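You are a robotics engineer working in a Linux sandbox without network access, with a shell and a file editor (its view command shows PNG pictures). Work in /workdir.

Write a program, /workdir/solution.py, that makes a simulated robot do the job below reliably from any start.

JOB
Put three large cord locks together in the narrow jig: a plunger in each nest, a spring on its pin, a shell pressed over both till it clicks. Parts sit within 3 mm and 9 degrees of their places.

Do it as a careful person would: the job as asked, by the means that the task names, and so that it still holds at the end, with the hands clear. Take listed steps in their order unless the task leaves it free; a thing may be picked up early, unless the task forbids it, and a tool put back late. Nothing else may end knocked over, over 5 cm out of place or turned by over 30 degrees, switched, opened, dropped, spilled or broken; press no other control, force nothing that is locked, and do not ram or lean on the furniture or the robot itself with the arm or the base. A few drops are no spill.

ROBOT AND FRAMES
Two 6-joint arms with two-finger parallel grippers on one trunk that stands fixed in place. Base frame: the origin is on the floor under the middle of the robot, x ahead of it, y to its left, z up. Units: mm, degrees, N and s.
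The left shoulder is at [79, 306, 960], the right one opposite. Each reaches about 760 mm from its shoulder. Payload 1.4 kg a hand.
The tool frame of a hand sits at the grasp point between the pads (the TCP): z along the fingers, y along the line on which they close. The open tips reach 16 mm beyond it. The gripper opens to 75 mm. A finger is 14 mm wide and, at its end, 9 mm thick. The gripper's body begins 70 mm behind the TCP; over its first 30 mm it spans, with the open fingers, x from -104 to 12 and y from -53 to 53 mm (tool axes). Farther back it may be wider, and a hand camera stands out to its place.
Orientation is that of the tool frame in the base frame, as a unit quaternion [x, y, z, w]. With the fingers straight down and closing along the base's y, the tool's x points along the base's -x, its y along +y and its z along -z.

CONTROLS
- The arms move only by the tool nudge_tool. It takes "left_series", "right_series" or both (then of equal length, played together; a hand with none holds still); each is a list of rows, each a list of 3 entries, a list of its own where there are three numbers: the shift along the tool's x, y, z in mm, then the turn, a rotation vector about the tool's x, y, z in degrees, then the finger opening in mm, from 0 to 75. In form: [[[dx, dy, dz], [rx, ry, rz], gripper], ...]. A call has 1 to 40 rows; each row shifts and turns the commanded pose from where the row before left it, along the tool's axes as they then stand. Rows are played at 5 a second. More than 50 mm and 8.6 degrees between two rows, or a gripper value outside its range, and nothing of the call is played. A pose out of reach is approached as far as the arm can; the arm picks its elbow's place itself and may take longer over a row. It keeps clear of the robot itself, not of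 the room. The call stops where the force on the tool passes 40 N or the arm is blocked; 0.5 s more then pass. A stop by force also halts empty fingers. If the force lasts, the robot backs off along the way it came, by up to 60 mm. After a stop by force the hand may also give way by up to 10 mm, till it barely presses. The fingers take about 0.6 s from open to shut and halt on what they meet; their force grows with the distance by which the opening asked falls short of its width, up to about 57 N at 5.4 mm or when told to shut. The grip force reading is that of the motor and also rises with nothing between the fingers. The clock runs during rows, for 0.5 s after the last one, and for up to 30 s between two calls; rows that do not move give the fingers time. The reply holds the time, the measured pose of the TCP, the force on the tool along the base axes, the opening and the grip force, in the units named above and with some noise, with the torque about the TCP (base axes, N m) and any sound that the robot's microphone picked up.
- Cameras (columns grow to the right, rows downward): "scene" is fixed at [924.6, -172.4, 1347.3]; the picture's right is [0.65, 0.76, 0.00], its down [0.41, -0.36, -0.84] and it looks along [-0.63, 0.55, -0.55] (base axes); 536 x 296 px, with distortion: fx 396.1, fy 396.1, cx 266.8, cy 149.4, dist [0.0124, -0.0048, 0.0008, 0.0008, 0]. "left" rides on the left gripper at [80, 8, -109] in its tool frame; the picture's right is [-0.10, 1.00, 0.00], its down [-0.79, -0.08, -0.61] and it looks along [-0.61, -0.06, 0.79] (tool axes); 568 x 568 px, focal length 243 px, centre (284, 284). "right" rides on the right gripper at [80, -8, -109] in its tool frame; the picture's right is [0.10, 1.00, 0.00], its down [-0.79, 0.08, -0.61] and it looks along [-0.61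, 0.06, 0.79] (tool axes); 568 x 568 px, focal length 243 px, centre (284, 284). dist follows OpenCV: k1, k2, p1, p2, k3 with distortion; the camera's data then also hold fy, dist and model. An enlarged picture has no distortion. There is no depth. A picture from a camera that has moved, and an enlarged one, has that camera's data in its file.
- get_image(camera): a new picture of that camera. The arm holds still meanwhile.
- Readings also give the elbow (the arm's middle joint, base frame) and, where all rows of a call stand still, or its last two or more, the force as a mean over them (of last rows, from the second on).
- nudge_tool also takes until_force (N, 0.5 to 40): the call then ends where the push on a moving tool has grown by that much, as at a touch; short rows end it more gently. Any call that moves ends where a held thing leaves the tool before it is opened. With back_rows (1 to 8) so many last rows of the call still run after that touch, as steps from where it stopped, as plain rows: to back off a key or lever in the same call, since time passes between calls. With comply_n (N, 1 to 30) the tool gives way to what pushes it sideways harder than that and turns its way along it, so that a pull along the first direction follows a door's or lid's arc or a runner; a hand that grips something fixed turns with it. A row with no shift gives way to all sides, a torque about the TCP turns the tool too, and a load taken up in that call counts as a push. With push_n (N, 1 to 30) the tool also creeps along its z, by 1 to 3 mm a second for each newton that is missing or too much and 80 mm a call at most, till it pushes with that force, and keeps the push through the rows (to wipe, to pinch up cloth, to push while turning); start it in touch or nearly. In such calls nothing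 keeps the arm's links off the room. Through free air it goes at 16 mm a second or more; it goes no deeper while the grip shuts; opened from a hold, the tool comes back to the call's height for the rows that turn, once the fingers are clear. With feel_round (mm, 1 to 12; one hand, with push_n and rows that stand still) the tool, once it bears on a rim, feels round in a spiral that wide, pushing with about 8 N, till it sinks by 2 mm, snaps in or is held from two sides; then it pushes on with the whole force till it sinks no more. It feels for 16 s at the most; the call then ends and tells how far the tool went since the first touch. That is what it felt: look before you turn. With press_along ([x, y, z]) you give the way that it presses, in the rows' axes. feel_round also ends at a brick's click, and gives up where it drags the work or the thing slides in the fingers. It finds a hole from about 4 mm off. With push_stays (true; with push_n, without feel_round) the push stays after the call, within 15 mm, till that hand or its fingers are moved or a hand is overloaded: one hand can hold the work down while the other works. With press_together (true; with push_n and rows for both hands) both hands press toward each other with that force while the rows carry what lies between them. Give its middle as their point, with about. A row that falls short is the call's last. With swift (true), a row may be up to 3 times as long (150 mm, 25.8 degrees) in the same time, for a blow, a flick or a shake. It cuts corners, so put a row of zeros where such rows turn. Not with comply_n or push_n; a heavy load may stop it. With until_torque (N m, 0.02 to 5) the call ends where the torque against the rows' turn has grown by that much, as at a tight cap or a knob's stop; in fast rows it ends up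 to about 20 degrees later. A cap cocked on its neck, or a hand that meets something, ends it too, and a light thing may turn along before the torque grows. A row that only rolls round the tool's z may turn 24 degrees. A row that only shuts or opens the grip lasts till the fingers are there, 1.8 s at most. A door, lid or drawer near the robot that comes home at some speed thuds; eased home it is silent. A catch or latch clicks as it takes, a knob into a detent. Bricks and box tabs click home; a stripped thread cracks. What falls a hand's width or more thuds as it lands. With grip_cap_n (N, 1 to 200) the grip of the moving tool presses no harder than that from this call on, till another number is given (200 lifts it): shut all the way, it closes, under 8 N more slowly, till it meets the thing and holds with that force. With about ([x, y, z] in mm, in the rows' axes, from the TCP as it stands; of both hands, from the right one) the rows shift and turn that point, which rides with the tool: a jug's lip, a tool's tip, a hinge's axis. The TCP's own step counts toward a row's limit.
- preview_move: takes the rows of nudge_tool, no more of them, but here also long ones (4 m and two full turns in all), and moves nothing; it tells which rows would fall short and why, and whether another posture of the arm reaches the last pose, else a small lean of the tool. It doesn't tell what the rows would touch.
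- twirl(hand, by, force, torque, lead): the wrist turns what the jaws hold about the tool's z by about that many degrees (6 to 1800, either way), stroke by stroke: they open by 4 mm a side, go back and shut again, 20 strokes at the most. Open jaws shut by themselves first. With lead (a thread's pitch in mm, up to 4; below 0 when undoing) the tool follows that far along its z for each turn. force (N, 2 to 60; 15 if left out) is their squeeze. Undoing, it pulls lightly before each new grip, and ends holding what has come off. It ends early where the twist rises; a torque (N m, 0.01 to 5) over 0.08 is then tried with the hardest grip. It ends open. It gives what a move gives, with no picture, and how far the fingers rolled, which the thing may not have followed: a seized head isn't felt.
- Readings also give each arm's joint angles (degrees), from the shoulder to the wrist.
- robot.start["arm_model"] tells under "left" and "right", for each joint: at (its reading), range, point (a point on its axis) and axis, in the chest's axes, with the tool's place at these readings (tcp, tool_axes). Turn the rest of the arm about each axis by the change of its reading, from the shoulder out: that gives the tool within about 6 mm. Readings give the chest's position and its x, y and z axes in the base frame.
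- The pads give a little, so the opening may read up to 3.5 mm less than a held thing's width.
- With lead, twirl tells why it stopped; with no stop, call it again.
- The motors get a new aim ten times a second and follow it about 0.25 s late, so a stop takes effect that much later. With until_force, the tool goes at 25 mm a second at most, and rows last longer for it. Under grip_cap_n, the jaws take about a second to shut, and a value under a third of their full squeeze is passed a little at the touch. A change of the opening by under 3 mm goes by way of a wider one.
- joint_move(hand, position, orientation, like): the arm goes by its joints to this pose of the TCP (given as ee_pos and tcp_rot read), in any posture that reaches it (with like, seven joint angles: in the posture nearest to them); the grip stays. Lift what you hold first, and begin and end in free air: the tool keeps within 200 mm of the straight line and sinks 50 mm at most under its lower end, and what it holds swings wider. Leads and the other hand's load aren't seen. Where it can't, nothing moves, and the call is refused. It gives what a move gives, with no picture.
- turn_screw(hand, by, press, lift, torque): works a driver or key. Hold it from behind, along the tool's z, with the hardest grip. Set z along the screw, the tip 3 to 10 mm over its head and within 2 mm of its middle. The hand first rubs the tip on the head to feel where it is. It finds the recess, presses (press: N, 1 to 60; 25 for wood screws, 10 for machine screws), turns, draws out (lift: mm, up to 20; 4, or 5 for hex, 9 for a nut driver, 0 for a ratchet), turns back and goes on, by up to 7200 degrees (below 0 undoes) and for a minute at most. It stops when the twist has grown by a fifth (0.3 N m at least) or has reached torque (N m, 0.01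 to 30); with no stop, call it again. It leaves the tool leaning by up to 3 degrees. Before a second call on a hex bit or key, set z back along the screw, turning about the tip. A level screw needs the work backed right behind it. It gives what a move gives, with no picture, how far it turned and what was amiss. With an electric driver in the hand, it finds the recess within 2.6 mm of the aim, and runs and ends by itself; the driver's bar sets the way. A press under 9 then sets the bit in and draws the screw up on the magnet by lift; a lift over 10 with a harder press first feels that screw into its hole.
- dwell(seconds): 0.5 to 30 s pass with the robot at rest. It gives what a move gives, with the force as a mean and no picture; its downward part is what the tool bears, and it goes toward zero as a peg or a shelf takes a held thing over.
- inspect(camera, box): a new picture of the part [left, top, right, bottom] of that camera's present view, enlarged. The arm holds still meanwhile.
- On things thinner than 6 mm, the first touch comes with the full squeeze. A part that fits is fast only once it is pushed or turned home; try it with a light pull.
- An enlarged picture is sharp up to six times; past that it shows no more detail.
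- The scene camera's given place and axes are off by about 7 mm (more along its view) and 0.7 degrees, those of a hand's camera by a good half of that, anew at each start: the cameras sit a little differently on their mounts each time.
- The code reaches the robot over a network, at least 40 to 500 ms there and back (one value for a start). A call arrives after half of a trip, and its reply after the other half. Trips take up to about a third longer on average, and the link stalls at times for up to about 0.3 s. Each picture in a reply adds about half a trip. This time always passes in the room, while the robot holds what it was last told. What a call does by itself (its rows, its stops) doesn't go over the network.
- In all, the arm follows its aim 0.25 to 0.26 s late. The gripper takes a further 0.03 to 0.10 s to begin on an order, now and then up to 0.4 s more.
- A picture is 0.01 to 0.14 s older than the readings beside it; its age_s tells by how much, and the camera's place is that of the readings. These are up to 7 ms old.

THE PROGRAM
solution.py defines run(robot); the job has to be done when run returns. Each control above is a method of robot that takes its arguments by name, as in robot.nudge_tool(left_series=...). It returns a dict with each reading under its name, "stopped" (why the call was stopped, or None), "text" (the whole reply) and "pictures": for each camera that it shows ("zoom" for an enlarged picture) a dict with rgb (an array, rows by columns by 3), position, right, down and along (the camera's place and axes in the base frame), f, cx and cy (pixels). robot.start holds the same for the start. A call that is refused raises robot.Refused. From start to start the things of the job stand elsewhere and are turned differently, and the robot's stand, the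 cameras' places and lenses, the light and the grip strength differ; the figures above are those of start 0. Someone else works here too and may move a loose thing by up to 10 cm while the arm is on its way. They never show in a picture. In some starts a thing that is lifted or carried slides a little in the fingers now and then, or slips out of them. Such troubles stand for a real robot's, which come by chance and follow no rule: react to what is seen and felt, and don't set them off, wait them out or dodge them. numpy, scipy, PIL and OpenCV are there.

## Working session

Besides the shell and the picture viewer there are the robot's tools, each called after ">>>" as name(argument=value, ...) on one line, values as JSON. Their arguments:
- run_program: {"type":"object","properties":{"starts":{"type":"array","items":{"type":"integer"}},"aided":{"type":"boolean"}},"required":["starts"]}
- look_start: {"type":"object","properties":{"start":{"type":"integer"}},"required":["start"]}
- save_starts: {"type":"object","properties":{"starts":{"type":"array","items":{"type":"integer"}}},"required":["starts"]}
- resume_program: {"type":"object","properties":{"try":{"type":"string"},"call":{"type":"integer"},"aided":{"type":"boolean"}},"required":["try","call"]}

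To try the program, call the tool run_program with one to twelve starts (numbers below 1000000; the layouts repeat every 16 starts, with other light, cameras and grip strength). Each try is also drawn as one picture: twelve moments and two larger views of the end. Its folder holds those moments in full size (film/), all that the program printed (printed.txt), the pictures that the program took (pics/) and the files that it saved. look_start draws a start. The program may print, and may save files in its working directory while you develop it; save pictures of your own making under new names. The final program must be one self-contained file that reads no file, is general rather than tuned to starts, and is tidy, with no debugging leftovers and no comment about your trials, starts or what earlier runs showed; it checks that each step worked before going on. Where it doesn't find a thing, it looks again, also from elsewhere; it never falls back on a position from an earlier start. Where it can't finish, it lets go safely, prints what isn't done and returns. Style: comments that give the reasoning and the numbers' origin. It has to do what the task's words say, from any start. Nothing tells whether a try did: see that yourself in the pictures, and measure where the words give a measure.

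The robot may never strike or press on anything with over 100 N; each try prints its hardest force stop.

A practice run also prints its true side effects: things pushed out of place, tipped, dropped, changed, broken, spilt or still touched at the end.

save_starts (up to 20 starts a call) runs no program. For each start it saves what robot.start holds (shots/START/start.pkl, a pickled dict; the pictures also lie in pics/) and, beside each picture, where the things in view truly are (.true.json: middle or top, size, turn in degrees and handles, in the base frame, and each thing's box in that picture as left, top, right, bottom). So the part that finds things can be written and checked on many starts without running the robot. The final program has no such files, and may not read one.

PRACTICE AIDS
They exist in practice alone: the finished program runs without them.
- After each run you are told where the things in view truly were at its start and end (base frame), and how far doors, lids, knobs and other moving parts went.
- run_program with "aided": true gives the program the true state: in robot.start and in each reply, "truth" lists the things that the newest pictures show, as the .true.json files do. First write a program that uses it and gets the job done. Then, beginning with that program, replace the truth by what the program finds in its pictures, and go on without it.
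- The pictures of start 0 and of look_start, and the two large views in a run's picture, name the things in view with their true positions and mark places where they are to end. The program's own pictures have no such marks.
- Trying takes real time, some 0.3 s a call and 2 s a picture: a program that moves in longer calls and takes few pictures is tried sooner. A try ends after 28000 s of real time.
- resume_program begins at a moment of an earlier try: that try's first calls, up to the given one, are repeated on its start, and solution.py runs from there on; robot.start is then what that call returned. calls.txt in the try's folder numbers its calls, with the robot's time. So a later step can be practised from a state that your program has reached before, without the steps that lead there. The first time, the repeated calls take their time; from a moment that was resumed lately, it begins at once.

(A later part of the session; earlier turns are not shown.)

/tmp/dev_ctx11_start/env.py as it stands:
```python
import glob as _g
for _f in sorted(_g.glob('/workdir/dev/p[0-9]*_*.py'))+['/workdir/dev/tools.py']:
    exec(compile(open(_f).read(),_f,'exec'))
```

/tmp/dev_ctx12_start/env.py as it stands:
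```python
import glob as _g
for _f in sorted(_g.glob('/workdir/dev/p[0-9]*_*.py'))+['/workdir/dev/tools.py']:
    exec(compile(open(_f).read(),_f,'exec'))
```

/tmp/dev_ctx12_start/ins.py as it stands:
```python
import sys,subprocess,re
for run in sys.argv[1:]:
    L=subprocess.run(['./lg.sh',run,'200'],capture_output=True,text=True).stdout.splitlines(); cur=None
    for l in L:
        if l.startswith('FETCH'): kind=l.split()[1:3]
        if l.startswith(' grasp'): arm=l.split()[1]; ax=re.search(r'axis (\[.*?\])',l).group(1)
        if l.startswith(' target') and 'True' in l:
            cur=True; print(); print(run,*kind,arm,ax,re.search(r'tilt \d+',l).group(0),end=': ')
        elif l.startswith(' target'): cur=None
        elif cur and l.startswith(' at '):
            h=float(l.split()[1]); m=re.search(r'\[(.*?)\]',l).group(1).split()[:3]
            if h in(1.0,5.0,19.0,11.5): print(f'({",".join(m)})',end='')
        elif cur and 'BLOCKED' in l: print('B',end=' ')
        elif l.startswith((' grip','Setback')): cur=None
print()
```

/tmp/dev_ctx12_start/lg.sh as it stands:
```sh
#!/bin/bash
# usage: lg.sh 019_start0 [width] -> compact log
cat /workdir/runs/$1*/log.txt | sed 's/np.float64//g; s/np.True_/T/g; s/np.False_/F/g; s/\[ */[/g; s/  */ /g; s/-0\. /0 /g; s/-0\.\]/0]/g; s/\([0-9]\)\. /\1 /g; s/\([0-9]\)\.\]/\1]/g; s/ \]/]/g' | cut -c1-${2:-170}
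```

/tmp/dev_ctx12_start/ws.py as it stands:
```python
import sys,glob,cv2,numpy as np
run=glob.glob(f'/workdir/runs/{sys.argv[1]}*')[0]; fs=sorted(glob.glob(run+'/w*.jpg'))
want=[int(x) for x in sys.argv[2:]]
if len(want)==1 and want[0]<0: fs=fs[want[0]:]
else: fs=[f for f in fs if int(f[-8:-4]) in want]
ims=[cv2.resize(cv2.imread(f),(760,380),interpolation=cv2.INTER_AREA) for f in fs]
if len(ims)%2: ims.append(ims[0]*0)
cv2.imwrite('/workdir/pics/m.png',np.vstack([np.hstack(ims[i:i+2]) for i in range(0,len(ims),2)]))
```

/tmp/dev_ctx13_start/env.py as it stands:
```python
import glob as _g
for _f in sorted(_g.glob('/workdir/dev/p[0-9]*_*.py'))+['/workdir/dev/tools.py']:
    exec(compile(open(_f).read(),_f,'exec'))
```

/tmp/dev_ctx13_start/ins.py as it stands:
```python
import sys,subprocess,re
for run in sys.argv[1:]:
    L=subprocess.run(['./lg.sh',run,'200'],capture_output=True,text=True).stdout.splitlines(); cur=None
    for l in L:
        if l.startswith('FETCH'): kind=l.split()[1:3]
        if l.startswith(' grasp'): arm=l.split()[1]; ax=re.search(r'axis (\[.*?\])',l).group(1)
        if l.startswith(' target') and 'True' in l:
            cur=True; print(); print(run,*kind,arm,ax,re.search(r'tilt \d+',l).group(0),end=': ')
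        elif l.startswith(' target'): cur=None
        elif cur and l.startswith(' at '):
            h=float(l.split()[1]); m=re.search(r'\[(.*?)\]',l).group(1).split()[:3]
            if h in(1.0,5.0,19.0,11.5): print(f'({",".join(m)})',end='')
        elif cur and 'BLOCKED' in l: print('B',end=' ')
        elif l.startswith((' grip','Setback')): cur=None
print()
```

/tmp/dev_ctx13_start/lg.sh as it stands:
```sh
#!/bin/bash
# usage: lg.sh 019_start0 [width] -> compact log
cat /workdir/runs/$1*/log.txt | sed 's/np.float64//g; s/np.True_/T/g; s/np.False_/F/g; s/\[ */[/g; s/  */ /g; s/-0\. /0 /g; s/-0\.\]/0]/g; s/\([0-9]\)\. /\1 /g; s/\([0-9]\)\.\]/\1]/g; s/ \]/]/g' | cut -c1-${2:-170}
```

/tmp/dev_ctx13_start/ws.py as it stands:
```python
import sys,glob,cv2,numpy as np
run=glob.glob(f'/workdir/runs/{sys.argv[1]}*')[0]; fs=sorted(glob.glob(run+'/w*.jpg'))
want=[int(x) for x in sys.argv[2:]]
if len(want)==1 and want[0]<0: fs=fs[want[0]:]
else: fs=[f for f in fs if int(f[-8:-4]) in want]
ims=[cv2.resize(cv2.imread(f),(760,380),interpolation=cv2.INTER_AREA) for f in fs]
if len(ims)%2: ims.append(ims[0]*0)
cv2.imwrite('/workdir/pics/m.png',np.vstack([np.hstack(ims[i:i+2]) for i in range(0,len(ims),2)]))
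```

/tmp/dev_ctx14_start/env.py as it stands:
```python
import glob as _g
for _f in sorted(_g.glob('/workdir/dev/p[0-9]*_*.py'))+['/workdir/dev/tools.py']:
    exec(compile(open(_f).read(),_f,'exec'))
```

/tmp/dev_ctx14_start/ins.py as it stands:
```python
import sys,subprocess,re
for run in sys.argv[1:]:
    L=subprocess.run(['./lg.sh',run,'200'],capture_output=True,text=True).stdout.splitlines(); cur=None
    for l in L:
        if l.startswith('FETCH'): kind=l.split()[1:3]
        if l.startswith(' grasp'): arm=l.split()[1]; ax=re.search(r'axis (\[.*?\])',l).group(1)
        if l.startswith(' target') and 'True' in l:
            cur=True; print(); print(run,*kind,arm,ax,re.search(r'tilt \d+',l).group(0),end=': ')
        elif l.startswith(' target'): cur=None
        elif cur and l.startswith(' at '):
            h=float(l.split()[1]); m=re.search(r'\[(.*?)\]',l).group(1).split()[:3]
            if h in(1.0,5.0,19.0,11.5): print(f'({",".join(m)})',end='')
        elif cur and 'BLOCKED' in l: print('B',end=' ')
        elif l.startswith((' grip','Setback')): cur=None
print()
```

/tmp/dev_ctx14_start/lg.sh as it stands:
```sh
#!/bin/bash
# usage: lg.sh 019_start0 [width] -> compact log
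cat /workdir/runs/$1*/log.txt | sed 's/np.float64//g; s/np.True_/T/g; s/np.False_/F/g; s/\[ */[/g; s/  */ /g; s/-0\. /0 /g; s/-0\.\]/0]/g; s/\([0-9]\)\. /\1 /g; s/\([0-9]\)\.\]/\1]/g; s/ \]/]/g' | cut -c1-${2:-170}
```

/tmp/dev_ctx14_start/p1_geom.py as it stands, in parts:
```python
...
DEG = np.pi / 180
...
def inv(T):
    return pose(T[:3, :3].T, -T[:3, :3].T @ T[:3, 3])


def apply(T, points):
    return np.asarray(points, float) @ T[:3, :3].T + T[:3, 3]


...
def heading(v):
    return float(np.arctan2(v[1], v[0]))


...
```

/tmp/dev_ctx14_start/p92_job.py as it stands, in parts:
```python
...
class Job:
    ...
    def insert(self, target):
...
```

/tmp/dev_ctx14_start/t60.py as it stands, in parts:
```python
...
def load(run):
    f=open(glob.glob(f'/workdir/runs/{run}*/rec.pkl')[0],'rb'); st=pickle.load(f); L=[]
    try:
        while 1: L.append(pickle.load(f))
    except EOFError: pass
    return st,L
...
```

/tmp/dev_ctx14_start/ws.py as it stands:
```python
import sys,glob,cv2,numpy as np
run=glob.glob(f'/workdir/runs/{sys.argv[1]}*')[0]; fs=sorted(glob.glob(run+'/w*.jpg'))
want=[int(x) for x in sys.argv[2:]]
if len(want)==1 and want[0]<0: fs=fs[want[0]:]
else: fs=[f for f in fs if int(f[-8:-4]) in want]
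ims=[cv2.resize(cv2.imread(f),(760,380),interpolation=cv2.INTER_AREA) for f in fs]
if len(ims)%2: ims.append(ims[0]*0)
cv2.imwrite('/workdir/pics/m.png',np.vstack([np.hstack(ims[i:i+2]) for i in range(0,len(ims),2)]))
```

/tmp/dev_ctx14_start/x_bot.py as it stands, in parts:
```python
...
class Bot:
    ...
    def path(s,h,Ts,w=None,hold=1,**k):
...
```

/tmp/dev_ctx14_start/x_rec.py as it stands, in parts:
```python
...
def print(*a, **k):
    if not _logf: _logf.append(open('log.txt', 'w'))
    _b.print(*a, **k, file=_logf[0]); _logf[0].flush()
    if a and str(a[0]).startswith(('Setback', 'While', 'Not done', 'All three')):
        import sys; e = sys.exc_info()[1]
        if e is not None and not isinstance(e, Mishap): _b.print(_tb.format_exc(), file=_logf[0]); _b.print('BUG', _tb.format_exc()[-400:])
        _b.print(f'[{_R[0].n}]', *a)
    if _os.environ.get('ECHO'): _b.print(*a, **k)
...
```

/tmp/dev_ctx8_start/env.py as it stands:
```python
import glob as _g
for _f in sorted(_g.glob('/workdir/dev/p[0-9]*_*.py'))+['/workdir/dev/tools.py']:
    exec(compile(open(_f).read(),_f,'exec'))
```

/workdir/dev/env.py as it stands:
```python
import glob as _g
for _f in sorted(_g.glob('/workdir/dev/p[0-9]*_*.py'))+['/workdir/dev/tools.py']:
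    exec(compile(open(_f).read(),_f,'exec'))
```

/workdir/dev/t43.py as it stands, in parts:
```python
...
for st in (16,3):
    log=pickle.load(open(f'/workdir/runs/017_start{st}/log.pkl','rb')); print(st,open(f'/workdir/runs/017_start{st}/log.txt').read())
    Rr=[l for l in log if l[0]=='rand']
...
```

View /workdir/runs/036_start39/film.png

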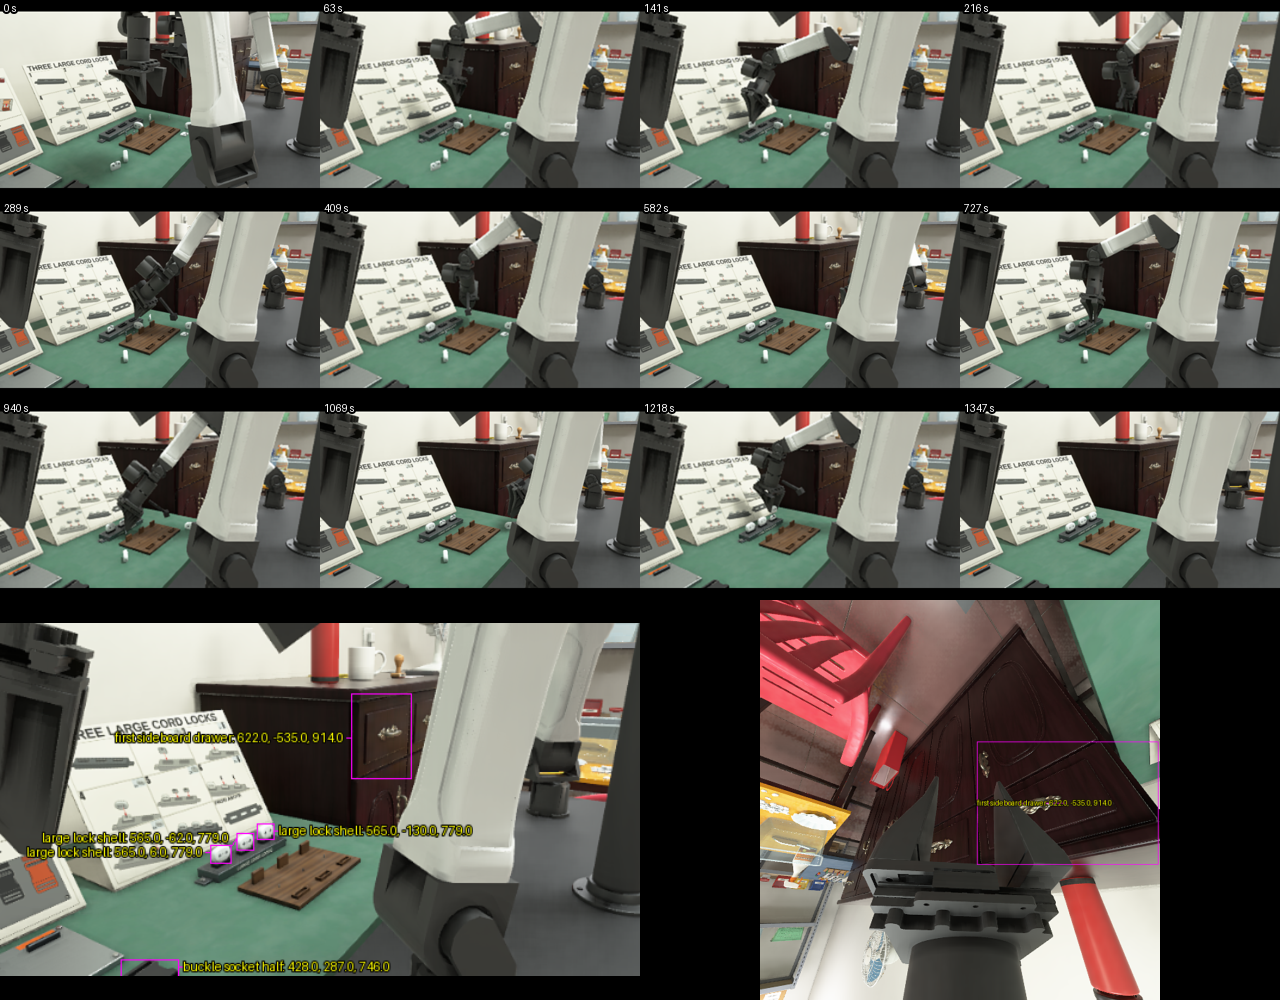

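```bash
cd /workdir/dev; ./lg.sh 036_start39 150 | sed -n '/FETCH spring 2 t=791/,/target t=1006/p' | grep -v "^ fix"; ./lg.sh 036_start39 150 | sed -n '/target t=1180/,/examine 597/p' | grep " at \|BLOCK\|bear"; python ws.py 036_start39 366 375
```

```text
FETCH spring 2 t=791 call 347
 grasp right cost 3.0 (seat 0.0) [-31.2 -41.7 8.4] axis [0 1 0] tilt 33 rough False stroke None cpu 1
 obs 353 jigo83 brdo91 fngs82 m0.1+0.9
 obs 353 spo83 sps85 | sp [-0.8 1.1 0] [0 0.1 0]
 confirm 353 spring [-32.3 -42.6 8.4] up [0 0 1] doubt 0.9 nest None home False moved [-0.9 1.1 0]
 grasp right cost 3.1 (seat 0.0) [-32.3 -42.6 8.4] axis [-0.6 0.8 0] tilt 36 rough False stroke None cpu 1
 obs 358 jigo85 brdo0 fngs95 sps93 spo0 | tool [1.6 -1.6 -1.1] [-0.1 0.1 -0.1] m0.0-1.3
 at 14.6 miss [1.2 -2 0.6 0.5 -0.1 0] side -2.1 F2 n1 
 obs 362 jigo84 brdo0 fngs96 sps91 spo0 m-0.1-1.3
 at 14.6 miss [0.4 -0.6 0.1 0.4 -0.1 -0.2] side -0.6 F2 n2 
 obs 365 jigo89 brdo71 fngs91 sps93 spo96 | tool [-1 2.7 0.5] [0 -0.1 0.5] m-0.0+0.5
 at 0.0 miss [-0.9 2.7 -0.2 0.1 -0.1 -0.7] side 2.8 F3 n1 
 BLOCKED
 obs 369 jigo84 brdo0 fngs92 sps92 spo0 | tool [1.6 -2.3 -0.6] [0 0 -0.2] m-0.0-1.1
 at 14.6 miss [1.3 -3.3 0.1 0.5 -0.1 -0.1] side -3.4 F1 n1 
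 obs 374 jigo85 brdo0 fngs96 sps89 spo0 m-0.1-1.2
 at 14.6 miss [0.6 -0.4 -0.6 0.3 0.1 -0.4] side -0.6 F2 n3 
 obs 377 jigo90 brdo73 fngs88 sps100 spo94 | tool [-1.1 2.4 0.7] [0 -0.1 0.4] m-0.1+0.6
 at 0.0 miss [-0.4 3.1 -0.2 -0.1 -0.2 -0.7] side 3.0 F2 n1 
 BLOCKED
 obs 381 jigo84 brdo0 fngs95 sps89 spo0 | tool [1.2 -1.7 -0.5] [0 0 -0.2] m-0.1-1.1
 at 14.6 miss [1.6 -3.1 -0.9 0.3 0 -0.1] side -3.4 F2 n1 
 obs 385 jigo85 brdo0 fngs96 sps88 spo0 m-0.2-1.1
 at 14.6 miss [0.4 -0.1 -0.6 0.1 -0.2 -0.4] side -0.2 F2 n2 
 obs 388 jigo90 brdo73 fngs89 sps100 spo96 | tool [-1.2 2.3 0.5] [0 -0.1 0.3] m-0.1+0.6
 at 0.0 miss [-0.7 3.2 -0.4 -0.8 -0.1 -0.2] side 3.3 F2 n1 
 BLOCKED
Setback: the fingers did not get round the spring
FETCH spring 2 t=884 call 390
 grasp right cost 4.1 (seat 0.0) [-32.9 -43.2 8.5] axis [-0.6 0.8 0] tilt 39 rough False stroke None cpu 1
 obs 396 jigo70 brdo79 fngs91 m-0.1+0.4
 obs 396 spo95 sps96
 confirm 396 spring [-32.3 -42.7 8.5] up [0 0 1] doubt 0.0 nest None home False moved [0.5 -0.6 0.1]
 grasp right cost 3.4 (seat 0.0) [-32.3 -42.7 8.5] axis [-0.6 0.8 0] tilt 39 rough False stroke None cpu 0
 obs 399 jigo85 brdo0 fngs96 sps97 spo0 | tool [1.1 -1.3 -0.4] [-0.1 0 -0.1] m-0.1-0.9
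 at 14.9 miss [-0.6 -2.9 -0.8 0.8 0.1 0.1] side -2.9 F3 n1 
 obs 403 jigo85 brdo0 fngs95 sps89 spo0 m-0.3-0.9
 at 14.9 miss [-0.8 -0.2 -0.3 0.7 -0.1 -0.2] side -0.1 F2 n2 
 obs 406 jigo91 brdo75 fngs89 sps95 spo92 | tool [-1.2 2.4 0.5] [0 0 0.3] m-0.2+0.9
 at 0.0 miss [-1 3.4 -0.4 0.1 0.2 -0.3] side 3.5 F2 n1 
 BLOCKED
 obs 410 jigo86 brdo0 fngs94 sps93 spo0 | tool [0.9 -1.6 -0.1] [0 0 -0.2] m-0.2-0.8
 at 14.9 miss [1.2 -3.4 -0.3 0.5 0 0.2] side -3.6 F2 n1 
 obs 414 jigo87 brdo0 fngs97 sps91 spo0 m-0.3-0.7
 at 14.9 miss [-0.3 -0.2 0 0.3 -0.1 -0.1] side -0.1 F2 n2 
 obs 417 jigo91 brdo73 fngs89 sps94 spo85 | tool [-1.2 2.4 0.5] [0 0 0.3] m-0.2+0.9
 at 0.0 miss [-0.9 3.8 0.5 -0.9 0.4 0.3] side 3.9 F2 n1 
 BLOCKED
 obs 421 jigo88 brdo0 fngs92 sps89 spo0 m-0.3-0.7
 at 14.9 miss [2 -1.5 -1.1 0.4 -0.4 0.4] side -1.9 F2 n1 
 obs 424 jigo87 brdo0 fngs96 sps90 spo0 m-0.3-0.7
 at 14.9 miss [0.5 -0.6 -1.1 0.3 -0.2 0.3] side -0.8 F3 n1 
 obs 427 jigo90 brdo74 fngs83 sps96 spo93 | tool [-1.3 2.4 0.6] [0 0 0.3] m-0.2+0.8
 at 0.0 miss [-1.1 3.3 0.1 -0.6 0 0.5] side 3.4 F2 n1 
 BLOCKED
Setback: the fingers did not get round the spring
FETCH spring 2 t=962 call 429
 grasp right cost 4.1 (seat 0.0) [-33.3 -43.5 8.5] axis [0.5 0.9 0] tilt 27 rough False stroke None cpu 1
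 obs 435 jigo87 brdo83 fngs81 m-0.1+0.8
 obs 435 spo88 sps96
 confirm 435 spring [-32.2 -42.4 8.5] up [0 0 1] doubt 0.2 nest None home False moved [1.1 -1.1 0]
 grasp right cost 4.9 (seat 0.0) [-32.2 -42.4 8.5] axis [0.5 0.9 0] tilt 27 rough False stroke None cpu 0
 obs 439 jigo94 brdo74 fngs81 sps91 spo84 m-0.1+0.9
 at 13.7 miss [-0.7 0.6 -1.4 0.3 -0.4 -0.3] side 0.2 F1 n2 
 obs 442 jigo94 brdo63 fngs82 sps93 spo83 | tool [1.3 -0.8 0.1] [0.1 -0.5 0.1] m0.0+0.8
 at 0.0 miss [-4.2 2.6 -4.2 -0.7 -1.1 0.1] side -0.5 F5 n1 
 BLOCKED
 obs 446 jigo94 brdo68 fngs77 sps91 spo78 m0.1+0.8
 at 13.7 miss [0.7 0 0.3 0.2 -0.4 -0.2] side 0.4 F1 n1 
 obs 449 jigo95 brdo65 fngs80 sps88 spo74 m0.2+1.0
 at 0.0 miss [0.1 0.4 -0.7 -0.2 -0.7 -0.1] side 0.5 F1 n1 
 grip 450 0 3.6 
 obs 453 jigo96 brdo88 fngs77 sps87 spo63 | sp [1.7 0 3.6] [0 0 0] m0.1+0.4
 seek spring 0.0 [-6.2 0 -5.2 -0.2 -21.7 0.1] cpu 1.3
 target t=1006 final True [68.8 0.2 40.3] up [0 0 1] tilt 27 cpu 0
 at 27.4 miss [0.4 -0.9 -0.8 -0.6 0.3 0.6] side -0.1 F1 n2 
 at 19.0 miss [-0.3 6 3.7 2.1 0.6 0.5] side -1.8 F10 n1 
 BLOCKED
 at 27.4 miss [1.2 1.5 0.3 2.4 -0.1 0.5] side -1.7 F0 n1 
 at 27.4 miss [-0.8 -0.1 -0.2 0.4 -0.8 0.7] side 0.8 F0 n3 
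 at 27.4 miss [-0.2 -1.3 0.3 0.4 -0.9 0.6] side 0.7 F1 n3 
 at 27.4 miss [0.7 -1 0.4 0.2 -1 0.5] side -0.3 F-0 n1 
 at 19.0 miss [-1.1 3.9 4.2 1.2 -0.6 0.5] side -0.3 F3 n1 
 BLOCKED
 at 27.4 miss [0.3 -1.9 -1.6 -0.3 -0.1 0.5] side 0.4 F1 n1 
 at 27.4 miss [-0.4 -0.8 0.3 0.1 0 0.5] side 0.7 F1 n4 
 at 27.4 miss [0.4 -0.9 0.2 -0.2 0 0.4] side -0.1 F0 n2 
 at 19.0 miss [0 0.2 0.5 0.1 0 0.5] side -0.1 F1 n1 
 at 11.5 miss [0.1 0.2 -0.2 -0.1 -0.1 0.4] side -0.1 F1 n1 
 at 4.0 miss [0 1.4 0 2.2 0 0.4] side -0.5 F3 n1 
 bear 592 10 [2.7 0.7 11.2] snap
 bear 593 0 [6.4 2.6 5.7] NoneTraceback (most recent call last):
  File "/workdir/dev/ws.py", line 8, in <module>
    cv2.imwrite('/workdir/pics/m.png',np.vstack([np.hstack(ims[i:i+2]) for i in range(0,len(ims),2)]))
                                      ~~~~~~~~~^^^^^^^^^^^^^^^^^^^^^^^^^^^^^^^^^^^^^^^^^^^^^^^^^^^^^^
    return _nx.concatenate(arrs, 0, dtype=dtype, casting=casting)
           ~~~~~~~~~~~~~~~^^^^^^^^^^^^^^^^^^^^^^^^^^^^^^^^^^^^^^^
ValueError: need at least one array to concatenate
```

```bash
cd /workdir/dev; ./lg.sh 036_start42 130 | grep  "BLOCK\|Setb\|FETCH\|grasp\|target\|MOVED" | awk '!/grasp/ || NR%1==0' | cut -c1-110 | awk '/grasp/{g=$0; next} {if(g)print g; g=""; print}'; python ins.py 036_start39 036_start42 | tail -25
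```

```text
FETCH plunger 2 t=10 call 26
 grasp left cost 2.4 (seat 1.1) [-30.6 -249.2 11.8] axis [0 -1 0] tilt 48 rough False stroke None cpu 0
 target t=78 final True [68.5 0 28.8] up [0 0 1] tilt 47 cpu 0
FETCH spring 2 t=114 call 64
 grasp left cost 1.6 (seat 0.8) [-102.5 -289.2 8.5] axis [1 0.2 0] tilt 48 rough False stroke None cpu 0
 target t=148 final True [67.8 0.1 40.3] up [0 0 1] tilt 48 cpu 0
FETCH shell 2 t=194 call 110
 grasp right cost 6.0 (seat 2.4) [-22.9 -114.5 23.1] axis [1 0 0] tilt 43 rough False stroke None cpu 0
 target t=243 final True [67.9 -0.2 38.2] up [0 0 1] tilt 43 cpu 0
 BLOCKED
FETCH plunger 1 t=305 call 165
 grasp left cost 0.3 (seat 0.2) [-172.2 -173.2 11.7] axis [0 -1 0] tilt 33 rough False stroke None cpu 0
 target t=345 final True [0 0 28.8] up [0 0 1] tilt 33 cpu 0
FETCH spring 1 t=376 call 203
 grasp left cost 0.6 (seat 0.2) [31.5 -93.8 17.3] axis [0.3 0.9 0] tilt 36 rough False stroke None cpu 0
 target t=412 final True [-0.7 0.2 40.4] up [0 0 1] tilt 36 cpu 0
FETCH shell 1 t=463 call 250
 grasp right cost 7.0 (seat 1.2) [14.1 -275.1 14.5] axis [-1 0 0] tilt 38 rough False stroke None cpu 0
 target t=507 final True [-0.6 0 38.3] up [0 0 1] tilt 37 cpu 0
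 BLOCKED
 BLOCKED
 BLOCKED
FETCH plunger 0 t=604 call 325
 grasp right cost 7.5 (seat 0.0) [156.9 -116.2 11.3] axis [1 0 0] tilt 33 rough False stroke None cpu 0
 target t=632 final True [-68.5 0 28.8] up [0 0 1] tilt 33 cpu 0
FETCH spring 0 t=662 call 362
 grasp right cost 3.2 (seat 0.0) [150.2 -25.1 7.6] axis [-0.2 1 0] tilt 45 rough False stroke None cpu 0
 target t=689 final True [-68 -0.3 40.4] up [0 0 1] tilt 45 cpu 0
FETCH shell 0 t=731 call 401
 grasp left cost 29.2 (seat 1.1) [-146.1 -144.4 6.7] axis [0 0 -1] tilt 39 rough False stroke None cpu 9
 BLOCKED
 BLOCKED
 target t=827 final False [25 -259 6.5] up [0 1 0] tilt 39 cpu 1
FETCH shell 0 t=844 call 458
 grasp left cost 16.3 (seat 1.1) [27.5 -260.2 7.4] axis [-1 0 0] tilt 60 rough False stroke None cpu 0
 target t=881 final True [-68.3 -0.2 38.4] up [0 0 1] tilt 29 cpu 0
 BLOCKED
 BLOCKED
FETCH shell 0 t=1075 call 575

036_start39 plunger 0 right [0 1 0] tilt 45: (0.3,0.4,0.8)
036_start39 spring 0 right [1 0.2 0] tilt 33: (-0.2,0.3,-0.5)
036_start39 shell 0 right [0 1 0] tilt 47: (0.3,-0.7,1)(0.3,0,0.2)
036_start39 plunger 1 right [0 -1 0] tilt 41: (0.1,0.4,1.3)
036_start39 plunger 2 right [0 -1 0] tilt 36: (0.4,0.4,0.4)
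036_start39 spring 1 right [-0.9 0.5 0] tilt 24: (-0.4,0,0.9)
036_start39 spring 2 right [0.5 0.9 0] tilt 27: (0.2,0.7,0)
036_start39 shell 1 right [0 1 0] tilt 43: (-0.8,0.7,1.4)(-0.4,-0.5,0.4)
036_start39 shell 2 right [1 0 0] tilt 21: (-0.3,6,3.7)B (-1.1,3.9,4.2)B (0,0.2,0.5)(0.1,0.2,-0.2)
036_start42 plunger 2 left [0 -1 0] tilt 47: (0.8,0.3,1.4)
036_start42 spring 2 left [1 0.2 0] tilt 48: (0.4,-0.4,-0.1)
036_start42 shell 2 right [1 0 0] tilt 43: (1.6,3.5,4.1)B (-0.3,-0.1,-2.2)(0.5,0.9,-0.4)
036_start42 plunger 1 left [0 -1 0] tilt 33: (1.2,0.5,2)
036_start42 spring 1 left [0.3 0.9 0] tilt 36: (-0.1,0,0.3)
036_start42 shell 1 right [-1 0 0] tilt 37: (0.9,4.6,4)B (1.1,5.1,4.3)B (1.2,4.1,4)B (-0.3,-0.5,1.1)(-0.3,-0.3,0.9)
036_start42 plunger 0 right [1 0 0] tilt 33: (-0.5,0.6,1.5)
036_start42 spring 0 right [-0.2 1 0] tilt 45: (1,1.5,-0.4)
036_start42 shell 0 left [-1 0 0] tilt 29: (1.6,2.1,4.7)B (2.5,2.1,5)B (1,-0.6,-0.9)(2.1,-0.5,-0.5)
```

```bash
cd /workdir/dev; python ws.py 036_start39 362 365; cat p4_fit.py
```

```text
# ----------------------------------------------------------------------------
# Pictures, and the fit of shapes to the edges in them.
# ----------------------------------------------------------------------------
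def spread(mm, deg):
    """Covariance of a pose from its standard deviations."""
    return np.diag(np.r_[np.broadcast_to(mm, 3), np.broadcast_to(deg, 3) * DEG] ** 2)


def round_kernel(radius):
    return cv2.getStructuringElement(cv2.MORPH_ELLIPSE, (2 * max(round(radius), 1) + 1,) * 2)


def colours(rgb):
    """Soft masks: the green mat, the brown board and the dark grey of the jig."""
    r, g, b = (cv2.GaussianBlur(rgb.astype(np.float32), (0, 0), 0.7) + 5).transpose(2, 0, 1)
    light = (r + g + b) / 3
    green = np.clip(((g - r) / light - 0.10) / 0.12, 0, 1)
    brown = np.clip(((r - g) / light - 0.08) / 0.10, 0, 1) * np.clip(((g - b) / light + 0.02) / 0.08, 0, 1)
    grey = (np.clip((0.30 - (np.abs(g - r) + np.abs(g - b)) / light) / 0.12, 0, 1)
            * np.clip((170 - light) / 40, 0, 1))
    return green, brown, grey


class Node:
    """A pose, in its parent's frame if it has one, and its covariance (None: it is given)."""

    def __init__(self, T, shape=None, cov=None, parent=None):
        self.shape, self.parent = shape, parent
        self.reset(T, cov)

    def reset(self, T, cov):
        self.local, self.prior, self.cov, self.prior_cov = T, T, cov, cov

    def loosen(self, mm, deg):
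        """Take the last fit as the prior of the next, allowing for so much change."""
        self.reset(self.local, self.cov + spread(mm, deg))

    @property
    def T(self):
        return self.local if self.parent is None else self.parent.T @ self.local

    def lineage(self):
        return [self] + ([] if self.parent is None else self.parent.lineage())

    def levers(self, points, pull):
        """For each free node that carries this one: how its six freedoms act on `pull` at the points."""
        for n in self.lineage():
            if n.cov is not None:
                R = np.eye(3) if n.parent is None else n.parent.T[:3, :3]
                yield n, np.c_[pull @ R, np.cross(points - n.T[:3, 3], pull) @ R]


def hidden(points, eye, things, margin=-0.15):
    result = np.zeros(len(points), bool)
    for thing in things:
        back = inv(thing.T)
        result |= thing.shape.hides(apply(back, points), apply(back, eye), margin)
    return result


class View:
    """One picture. `cam` is the Node of the camera's pose (x right, y down, z along)."""

    def __init__(self, picture, cam=None, blockers=()):
        self.rgb = picture['rgb']
        self.f, self.c = picture['f'], np.array([picture['cx'], picture['cy']]) - 0.5
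        self.k1 = picture['dist'][0] if 'dist' in picture else 0.0
        self.size = np.array(self.rgb.shape[1::-1])
        axes = np.c_[picture['right'], picture['down'], picture['along']]
        self.read = pose(Rotation.from_matrix(axes).as_matrix(), picture['position'])
        self.cam = cam or Node(self.read)
        self.blockers = list(blockers)        # nodes that may stand in the way, as the hands do
        self.fields, self.redrawn = {}, {}

    def tone(self):
        # The square root evens out the grain and brings up the edges of the dark jig.
        return cv2.GaussianBlur(np.sqrt(self.rgb.astype(np.float32) * 255 + 800), (0, 0), 0.7)

    def grey(self):
        return cv2.GaussianBlur(np.sqrt(self.rgb.astype(np.float32) * 255 + 800).mean(2), (0, 0), 0.45)

    def frozen(self):
        """This view with the camera taken as given, where it is now."""
        view = copy.copy(self)
        view.cam, view.redrawn = Node(self.cam.T), {}
        return view

    def crop(self, point, radius):
        """Only so much of this view as shows a box round a point: that is quicker to work on."""
        uv = self.project(point + box(radius, radius, radius))
        low = np.clip(uv.min(0), 0, self.size - 8).astype(int)
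        high = np.clip(uv.max(0), low + 8, self.size).astype(int)
        window = np.s_[low[1]:high[1], low[0]:high[0]]
        view = copy.copy(self)
        view.rgb, view.c, view.size = self.rgb[window], self.c - low, high - low
        view.fields, view.redrawn = {}, {}
        for name in {'tone', 'grey', 'white'} & set(vars(self)):
            setattr(view, name, getattr(self, name)[window])
        return view

    def white(self):
        """Soft mask of white plastic. The mat is low in red and the board in blue."""
        level = cv2.GaussianBlur(self.rgb[..., ::2].min(2).astype(np.float32), (0, 0), 1)
        mat = colours(self.rgb[::3, ::3])[0] > 0.5
        usual = np.median(level[::3, ::3][mat]) if mat.mean() > 0.03 else 70
        return np.clip((level - 1.15 * usual - 15) / 30, 0, 1)

    def project(self, points):
        p = apply(inv(self.cam.T), points)
        xy = p[..., :2] / np.maximum(p[..., 2:], 1.0)
        return xy * (1 + self.k1 * (xy ** 2).sum(-1, keepdims=True)) * self.f + self.c

    def rays(self, pixels):
        xy = (np.asarray(pixels, float) - self.c) / self.f
        xy = xy / (1 + self.k1 * (xy ** 2).sum(-1, keepdims=True))
        return unit(np.concatenate([xy, np.ones_like(xy[..., :1])], -1)) @ self.cam.T[:3, :3].T

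    def on_level(self, pixels, z):
        eye, d = self.cam.T[:3, 3], self.rays(pixels)
        return eye + d * ((z - eye[2]) / np.minimum(d[..., 2:], -0.02))

    def scale(self, point):
        """Pixels per mm at a point."""
        return self.f / max(apply(inv(self.cam.T), point)[2], 30.0)

    def inside(self, pixels, border=2):
        return ((pixels > border) & (pixels < self.size - 1 - border)).all(-1)

    def sample(self, image, pixels):
        p = pixels.astype(np.float32)
        return cv2.remap(image, p[..., 0], p[..., 1], cv2.INTER_LINEAR, borderMode=cv2.BORDER_REPLICATE)

    def ripple(self, kernel):
        """Near 1 where light and dark alternate within the kernel, but 0 at a plain edge."""
        depth = (cv2.morphologyEx(self.grey, cv2.MORPH_CLOSE, kernel)
                 - cv2.morphologyEx(self.grey, cv2.MORPH_OPEN, kernel))
        return depth ** 3 / (depth ** 3 + 11.0 ** 3)

    def wires(self, T):
        """This view, redrawn to be bright where wires cross the axis of a spring at T."""
        a, b = self.project(apply(T, [-Z, Z]))
        way, size = round(heading(b - a) / (10 * DEG)) % 18, max(round(self.scale(T[:3, 3])), 2)
        if (way, size) not in self.redrawn:
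            # The kernel is 2 mm long, a little more than the pitch.
            end = np.round(size * np.array([np.cos(way * 10 * DEG), np.sin(way * 10 * DEG)])).astype(int)
            kernel = cv2.line(np.zeros((2 * size + 1,) * 2, np.uint8), (size - end).tolist(),
                              (size + end).tolist(), 1)
            patch = cv2.morphologyEx(self.ripple(kernel), cv2.MORPH_CLOSE, round_kernel(0.7 * size))
            view = self.redrawn[way, size] = copy.copy(self)
            view.tone = np.dstack([cv2.GaussianBlur(patch * 100, (0, 0), 0.5 + 0.12 * size)] * 3)
            view.fields, view.redrawn = {}, {}
        return self.redrawn[way, size]

    def edge_field(self, blur):
        """Edge direction (angle doubled, so that both senses agree) times a levelled strength."""
        if blur not in self.fields:
            gx, gy = (cv2.Sobel(self.tone, cv2.CV_32F, *k) / 5.3 for k in ((1, 0), (0, 1)))
            power = (gx * gx + gy * gy).mean(2)
            field = np.dstack([(gx * gx - gy * gy).mean(2), 2 * (gx * gy).mean(2)])
            self.fields[blur] = cv2.GaussianBlur(field / (power + 7.0 ** 2)[..., None], (0, 0), blur)
        return self.fields[blur]

    def agreement(self, pixels, across, blur):
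        """How well rows of pixels lie on edges of the picture that have the normals `across`."""
        field = self.sample(self.edge_field(blur), pixels)
        score = (field[..., 0] * (across[..., 0] ** 2 - across[..., 1] ** 2)
                 + field[..., 1] * 2 * across[..., 0] * across[..., 1])
        return (score * self.inside(pixels)).mean(-1)

    def match(self, points, directions, blur):
        """The same for edge points in space (guess, point, 3) with their directions."""
        uv = self.project(points)
        return self.agreement(uv, unit(self.project(points + directions) - uv)[..., ::-1] * [1, -1], blur)

    def blocked(self, points, others=(), own=None):
        return hidden(points, self.cam.T[:3, 3], [o for o in others if o is not own and o not in self.blockers]) | \
            hidden(points, self.cam.T[:3, 3], [b for b in self.blockers if b is not own], 0.4)

    def lever(self, points, across):
        """How far points move along `across` in the picture, per mm that they move in space."""
        uv = self.project(points)
        return np.stack([((self.project(points + 0.01 * e) - uv) * across).sum(1) * 100 for e in (X, Y, Z)], 1)


class Probe:
    """The picture's edge strength across each visible edge point of a body in a view."""

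    def __init__(self, view, body, others, reach, step=5.0, soft=0.0):
        self.view, self.body, self.soft = view, body, soft * view.scale(body.T[:3, 3])
        reach = max(reach, 2.5 * self.soft + 2)
        eye = view.cam.T[:3, 3]
        step = max(step / view.scale(body.T[:3, 3]), 0.25)
        p, d, out = body.shape.samples(apply(inv(body.T), eye), step)
        p, d, out = apply(body.T, p), d @ body.T[:3, :3].T, out @ body.T[:3, :3].T
        keep = view.inside(view.project(p)) & ((p - eye) @ view.cam.T[:3, 2] > 20)
        self.whole = int(keep.sum())
        keep[keep] = ~view.blocked(p[keep], others, body)
        p, d, out = p[keep], d[keep], out[keep]
        self.n, self.points, self.directions = len(p), p, d
        if self.n < 3:
            self.n = 0
            return
        self.uv = view.project(p)
        along = unit(view.project(p + 0.1 * d) - self.uv)
        self.across = along[:, ::-1] * [1, -1]
        self.lever = pull = view.lever(p, self.across)
        self.offsets = np.arange(-reach, reach + 0.1, 0.5 if reach < 8 else 1.0)
        grid = self.uv[:, None] + self.across[:, None] * self.offsets[None, :, None]
        slope = sum(view.sample(view.tone, grid + s * 0.75 * self.across[:, None] + t * along[:, None]) * s
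                    for s in (-1, 1) for t in (-1.5, 0, 1.5)) / 3
        strength = np.linalg.norm(slope, axis=2) / np.sqrt(3)
        side = np.sign(((np.cross(d, unit(p - eye)) * out).sum(1))
                       * (np.cross(d, unit(p - eye)) * pull).sum(1))
        strength[slope.sum(2) * side[:, None] > 0] *= 0.35
        # Only ridges count, each at its own sub-pixel place.
        left, mid, right = strength[:, :-2], strength[:, 1:-1], strength[:, 2:]
        ridge = (mid >= left) & (mid > right)
        fine = 0.5 * (left - right) / np.minimum(left - 2 * mid + right, -1e-6)
        self.places = self.offsets[1:-1] + np.clip(fine, -0.5, 0.5) * (self.offsets[1] - self.offsets[0])
        # Grain gives slopes of 1 to 2 levels; from about 8 on an edge is certain.
        self.weights = np.where(ridge, mid ** 3 / (mid ** 3 + 6.0 ** 3) * (1 + mid / 60), 0.0)

    def seek(self, span):
        """Pull toward the shift of the whole outline, up to span mm, that suits the picture best."""
        reach = min(span * self.view.scale(self.body.T[:3, 3]), 90)
        step = max(1.5, reach / 22)
        shifts = grid(*[np.arange(-reach, reach + 0.1, step)] * 2)
        pick = np.linspace(0, self.n - 1, min(self.n, 160)).astype(int)
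        scores = self.view.agreement(self.uv[pick] + shifts[:, None], self.across[pick], round(step * 0.8))
        # Along a straight edge all shifts score alike: a slight bias keeps the least of them.
        best = shifts[(scores - 0.04 * (shifts ** 2).sum(1) / reach ** 2).argmax()]
        self.places, self.weights = (self.across @ best)[:, None], None

    def pull(self, moved, blur):
        """Per point: where the edge is expected, given the points have moved so, and how surely."""
        if self.weights is None:
            return self.places[:, 0], np.ones(self.n)
        w = self.weights * np.exp(-0.5 * ((self.places - moved[:, None]) / max(blur, self.soft)) ** 2)
        total = w.sum(1)
        return (w * self.places).sum(1) / (total + 1e-9), total / (total + 0.25)

    def support(self, blur=1.0):
        """The share of the points that lie on an edge of the picture."""
        return float(np.minimum(self.pull(np.zeros(self.n), blur)[1] * 1.25, 1).mean()) if self.n else 0.0


def free_nodes(pairs):
    return list(dict.fromkeys(n for view, body in pairs for n in view.cam.lineage() + body.lineage()
                              if n.cov is not None))


def remember(nodes):
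    """A function that puts these nodes back as they are now."""
    saved = [(n, n.local, n.cov) for n in nodes]

    def restore():
        for n, local, cov in saved:
            n.local, n.cov = local, cov
    return restore


def fit(pairs, others=(), blurs=(4, 2, 1), step=5.0, seek=0.0):
    """Move the free nodes till the shapes lie on the pictures' edges. pairs: (view, body).

    Each round probes the pictures anew and pulls every edge point toward the ridges within
    about `blur` pixels. With `seek`, a first round looks for the last outline up to so many mm off.
    Returns the last probes, taken at the result.
    """
    bodies = list(dict.fromkeys([b for _, b in pairs] + list(others)))
    nodes = free_nodes(pairs)
    slot = {n: slice(6 * k, 6 * k + 6) for k, n in enumerate(nodes)}
    size = 6 * len(nodes)
    for turn, blur in enumerate(([2] if seek else []) + list(blurs) if nodes else ()):
        probes = [b.shape.probe(v, b, bodies, 2.5 * blur + 2, step) for v, b in pairs]
        if seek and not turn and probes[-1].n:
            probes[-1].seek(seek)
        probes = [p for p in probes if p.n]
        H0, g0, rows = np.zeros((size, size)), np.zeros(size), []
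        for n in nodes:
            H0[slot[n], slot[n]] = np.linalg.inv(n.prior_cov)
            g0[slot[n]] = H0[slot[n], slot[n]] @ gap(n.prior, n.local)
        for p in probes:
            rows.append(np.zeros((p.n, size)))
            for n, part in (*p.body.levers(p.points, p.lever), *p.view.cam.levers(p.points, -p.lever)):
                rows[-1][:, slot[n]] += part
        d, H = np.zeros(size), H0
        for _ in range(8):
            H, g = H0.copy(), g0.copy()
            for p, J in zip(probes, rows):
                target, sure = p.pull(J @ d, blur)
                # Neighbouring points share their errors: each counts as good to 2 pixels only.
                JW = J.T * (sure / max(2.0, blur, p.soft) ** 2)
                H += JW @ J
                g += JW @ target
            d = np.linalg.solve(H, g)
        cov = np.linalg.inv(H)
        for n in nodes:
            n.local, n.cov = nudged(n.local, d[slot[n]]), cov[slot[n], slot[n]]
    return [b.shape.probe(v, b, bodies, 4, step) for v, b in pairs]


def observe(sights, others=()):
    """Fit one (view, body, seek) after the other, keeping only those that the pictures bear out.

    Returns each one's support, 0 if it was not kept, or None if too little of it is in sight.
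    """
    others = [*others, *(body for _, body, _ in sights)]
    kept, before, most, result = [], [], 0.0, []
    for view, body, seek in sights:
        if Probe(view, body, others, 2, 3.0).n < 10:
            result.append(None)
            continue
        pairs = kept + [(view, body)]
        restore = remember(free_nodes(pairs))
        probes = fit(pairs, others, step=4.0, seek=seek)
        after, proof = [p.support() for p in probes], sum(p.n * (p.support() - Shape.least) for p in probes)
        # It must not spoil the earlier fits, unless it outweighs them.
        harmless = all(new > old - 0.12 for new, old in zip(after, before))
        if after[-1] >= body.shape.least and (harmless or proof > most):
            kept, before, most = pairs, after, proof
            result.append(after[-1])
        else:
            restore()
            result.append(0.0)
    return result


def peaks(guesses, scores, apart, count):
    """Indices of the best guesses that differ from each other by more than `apart`."""
    chosen, open_ = [], np.ones(len(scores), bool)
    while len(chosen) < count and open_.any():
        k = int(np.where(open_, scores, -np.inf).argmax())
        chosen.append(k)
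        open_ &= (np.abs(guesses - guesses[k]) > apart).any(1)
    return chosen


def grid(*axes):
    return np.stack(np.meshgrid(*axes, indexing='ij'), -1).reshape(-1, len(axes))


def mean_support(probes):
    return sum(p.support() * p.n for p in probes) / max(sum(p.n for p in probes), 1)


def register(view, mover, bodies, wide_deg, others=(), tries=3, least=0.72):
    """Fit `mover`, which carries the camera, to bodies of known pose if it may be off by so many degrees."""
    start, eye, nodes = mover.local, view.cam.T[:3, 3], free_nodes([(view, b) for b in bodies])
    probes = [Probe(view, b, [*bodies, *others], 2, 8.0) for b in bodies]
    if sum(p.n for p in probes) < 20:
        return 0.0
    points, directions = (np.concatenate([getattr(p, k) for p in probes]) for k in ('points', 'directions'))
    pick = np.linspace(0, len(points) - 1, 200).astype(int)
    step = max(3.0 / view.f, wide_deg * DEG / 14)
    pans = np.arange(-wide_deg * DEG, wide_deg * DEG + step / 2, step)
    sight = unit(points.mean(0) - eye)
    side = unit(np.cross(sight, view.cam.T[:3, 0]))
    turns = grid(pans, pans, np.linspace(-1, 1, 7) * wide_deg * DEG) @ [side, np.cross(sight, side), sight]
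    R = Rotation.from_rotvec(turns).as_matrix()
    scores = view.match((points[pick] - eye) @ R + eye, directions[pick] @ R, round(step * view.f * 0.8))
    results = [(least, remember(nodes))]
    for k in peaks(turns, scores, 2.5 * step, tries):
        results[0][1]()
        mover.local = screw(turns[k], eye, 1.0) @ start
        results.append((mean_support(fit([(view, b) for b in bodies], others, (6, 4, 2, 1), 7.0)), remember(nodes)))
    support, restore = max(results, key=lambda r: r[0])
    restore()
    return support
```

View /workdir/pics/m.png

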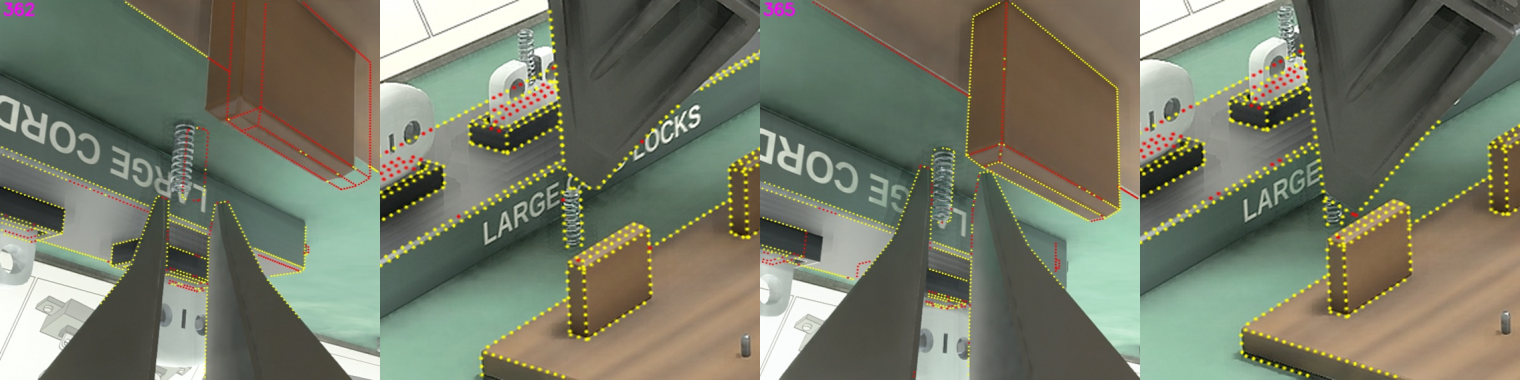

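```bash
cd /workdir/dev; grep -h "^survey" ../runs/0[23]*/log.txt /dev/null -H | sed 's/.*runs\///; s/\/log.txt//' | cut -c1-90; cat > /tmp/t.py <<'E'
import sys; sys.path.insert(0,'/workdir/dev')
from env import *
import json
W=pickle.load(open('/workdir/dev/worlds.pkl','rb'))
for k in range(16):
    J=W[k][1]; out=None
    for f in glob.glob(f'/workdir/shots/{k}/**/*.true.json',recursive=True):
        d=json.load(open(f))
        for t in (d if isinstance(d,list) else d.get('things',[])):
            if 'parts board' in t['name']: out=t
    if out:
        c=out.get('middle') or out.get('centre')
        print(k,J[:3,3].round(1),round(heading(J[:3,0])/DEG,1),apply(inv(J),np.array(c,float)).round(1),{a:b for a,b in out.items() if 'turn' in a or 'yaw' in a})
    else: print(k,'none')
E
python /tmp/t.py; grep -n "worlds.pkl" *.py | head
```

```text
022_start0:survey 11 [454. 463. 740.] board [   0.7 -138.6    0. ] leaflet [ -8.4 145.5   
022_start8:survey 11 [538. 103. 740.] board [  13.9 -122.5   -0. ] leaflet [-17.6 203.6   
026_start24:survey 11 [547. 108. 740.] board [  14.7 -123.5    0. ] leaflet [-21.6 206.4  
026_start8:survey 11 [538. 103. 740.] board [  13.9 -122.5   -0. ] leaflet [-17.5 203.6   
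027_start5:survey 11 [647.  77. 740.] board [  14.7 -112.2    0. ] leaflet [-30.4 216.9  -
027_start6:survey 11 [578.   1. 740.] board [   0.5 -138.     0. ] leaflet [  7.4 143.9   
028_start20:survey 11 [617.  50. 740.] board [   1.9 -139.1   -0. ] leaflet [  6.5 213.   
028_start22:survey 11 [588.   3. 740.] board [   1.  -138.7    0. ] leaflet [  7.5 143.5  
029_start37:survey 11 [655.  82. 740.] board [  15.7 -112.4   -0. ] leaflet [-31.7 216.   
029_start44:survey 11 [620.  91. 740.] board [  -0.7 -138.9    0. ] leaflet [  8.9 231.2  
030_start0:survey 11 [452. 464. 740.] board [   1.7 -139.2   -0. ] leaflet [ -8.1 144.4   
030_start1:survey 11 [583. 148. 740.] board [   1.4 -139.1    0. ] leaflet [ 10.6 214.4  -
031_start0:survey 11 [452. 464. 740.] board [   1.7 -139.2   -0. ] leaflet [ -8.  144.4   
031_start16:survey 11 [458. 462. 740.] board [   1.4 -139.1    0. ] leaflet [ -7.7 144.6  
032_start0:survey 11 [452. 464. 740.] board [   1.7 -139.2   -0. ] leaflet [ -8.  144.3   
032_start16:survey 11 [458. 462. 740.] board [   1.4 -139.1    0. ] leaflet [ -7.7 144.6  
033_start0:survey 11 [452. 464. 740.] board [   1.7 -139.2   -0. ] leaflet [ -8.  144.4   
033_start16:survey 11 [458. 462. 740.] board [   1.4 -139.1    0. ] leaflet [ -7.7 144.6  
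034_start53:survey 11 [661.  63. 740.] board [  14.2 -112.1    0. ] leaflet [-28.2 214.7  
034_start60:survey 11 [611.  86. 740.] board [   0.8 -138.6    0. ] leaflet [  5.5 232.4  
035_start41:survey 11 [626. 184. 740.] board [   0.6 -139.     0. ] leaflet [-26.8 229.9  
035_start43:survey 11 [456. 416. 740.] board [  16.5 -143.8    0. ] leaflet [-16.6 178.   
036_start39:survey 11 [564. -69. 740.] board [  -3.4 -139.9   -0. ] leaflet [ -0.1 192.   
036_start42:survey 11 [589.   0. 740.] board [  -7.1 -117.9    0. ] leaflet [  5.9 135.5  
0 [462. 466. 740.] 0.0 [   0. -138.   16.] {'yaw': 0.0}
1 [586. 145. 740.] -45.0 [  -0.  -138.6   16. ] {'yaw': -45.0}
2 [551. 180. 740.] -45.0 [   0.  -138.6   16. ] {'yaw': -45.0}
3 [551.  39. 740.] -45.0 [   0.  -138.6   16. ] {'yaw': -45.0}
4 [621.  39. 740.] -45.0 [   0.  -138.6   16. ] {'yaw': -45.0}
5 [657.  74. 740.] -45.0 [  13.4 -112.4   16. ] {'yaw': -41.0}
6 [586.   3. 740.] -45.0 [   0.  -138.6   16. ] {'yaw': -45.0}
7 [566. -62. 740.] -90.0 [  -0. -138.   16.] {'yaw': -90.0}
8 [551. 110. 740.] -45.0 [  14.1 -124.5   16. ] {'yaw': -49.0}
9 [621. 180. 740.] -45.0 [   0.  -138.6   16. ] {'yaw': -45.0}
10 [586.   3. 740.] -45.0 [  -7.8 -118.1   16. ] {'yaw': -51.0}
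11 [462. 416. 740.] 0.0 [  16. -143.   16.] {'yaw': -1.0}
12 [616.  88. 740.] -90.0 [  -0. -138.   16.] {'yaw': -90.0}
13 [462. 416. 740.] 0.0 [   0. -138.   16.] {'yaw': 0.0}
14 [462. 416. 740.] 0.0 [   0. -138.   16.] {'yaw': 0.0}
15 [586.   3. 740.] -45.0 [   0.  -138.6   16. ] {'yaw': -45.0}
t36.py:4:WORLDS=pickle.load(open('worlds.pkl','rb'))
```

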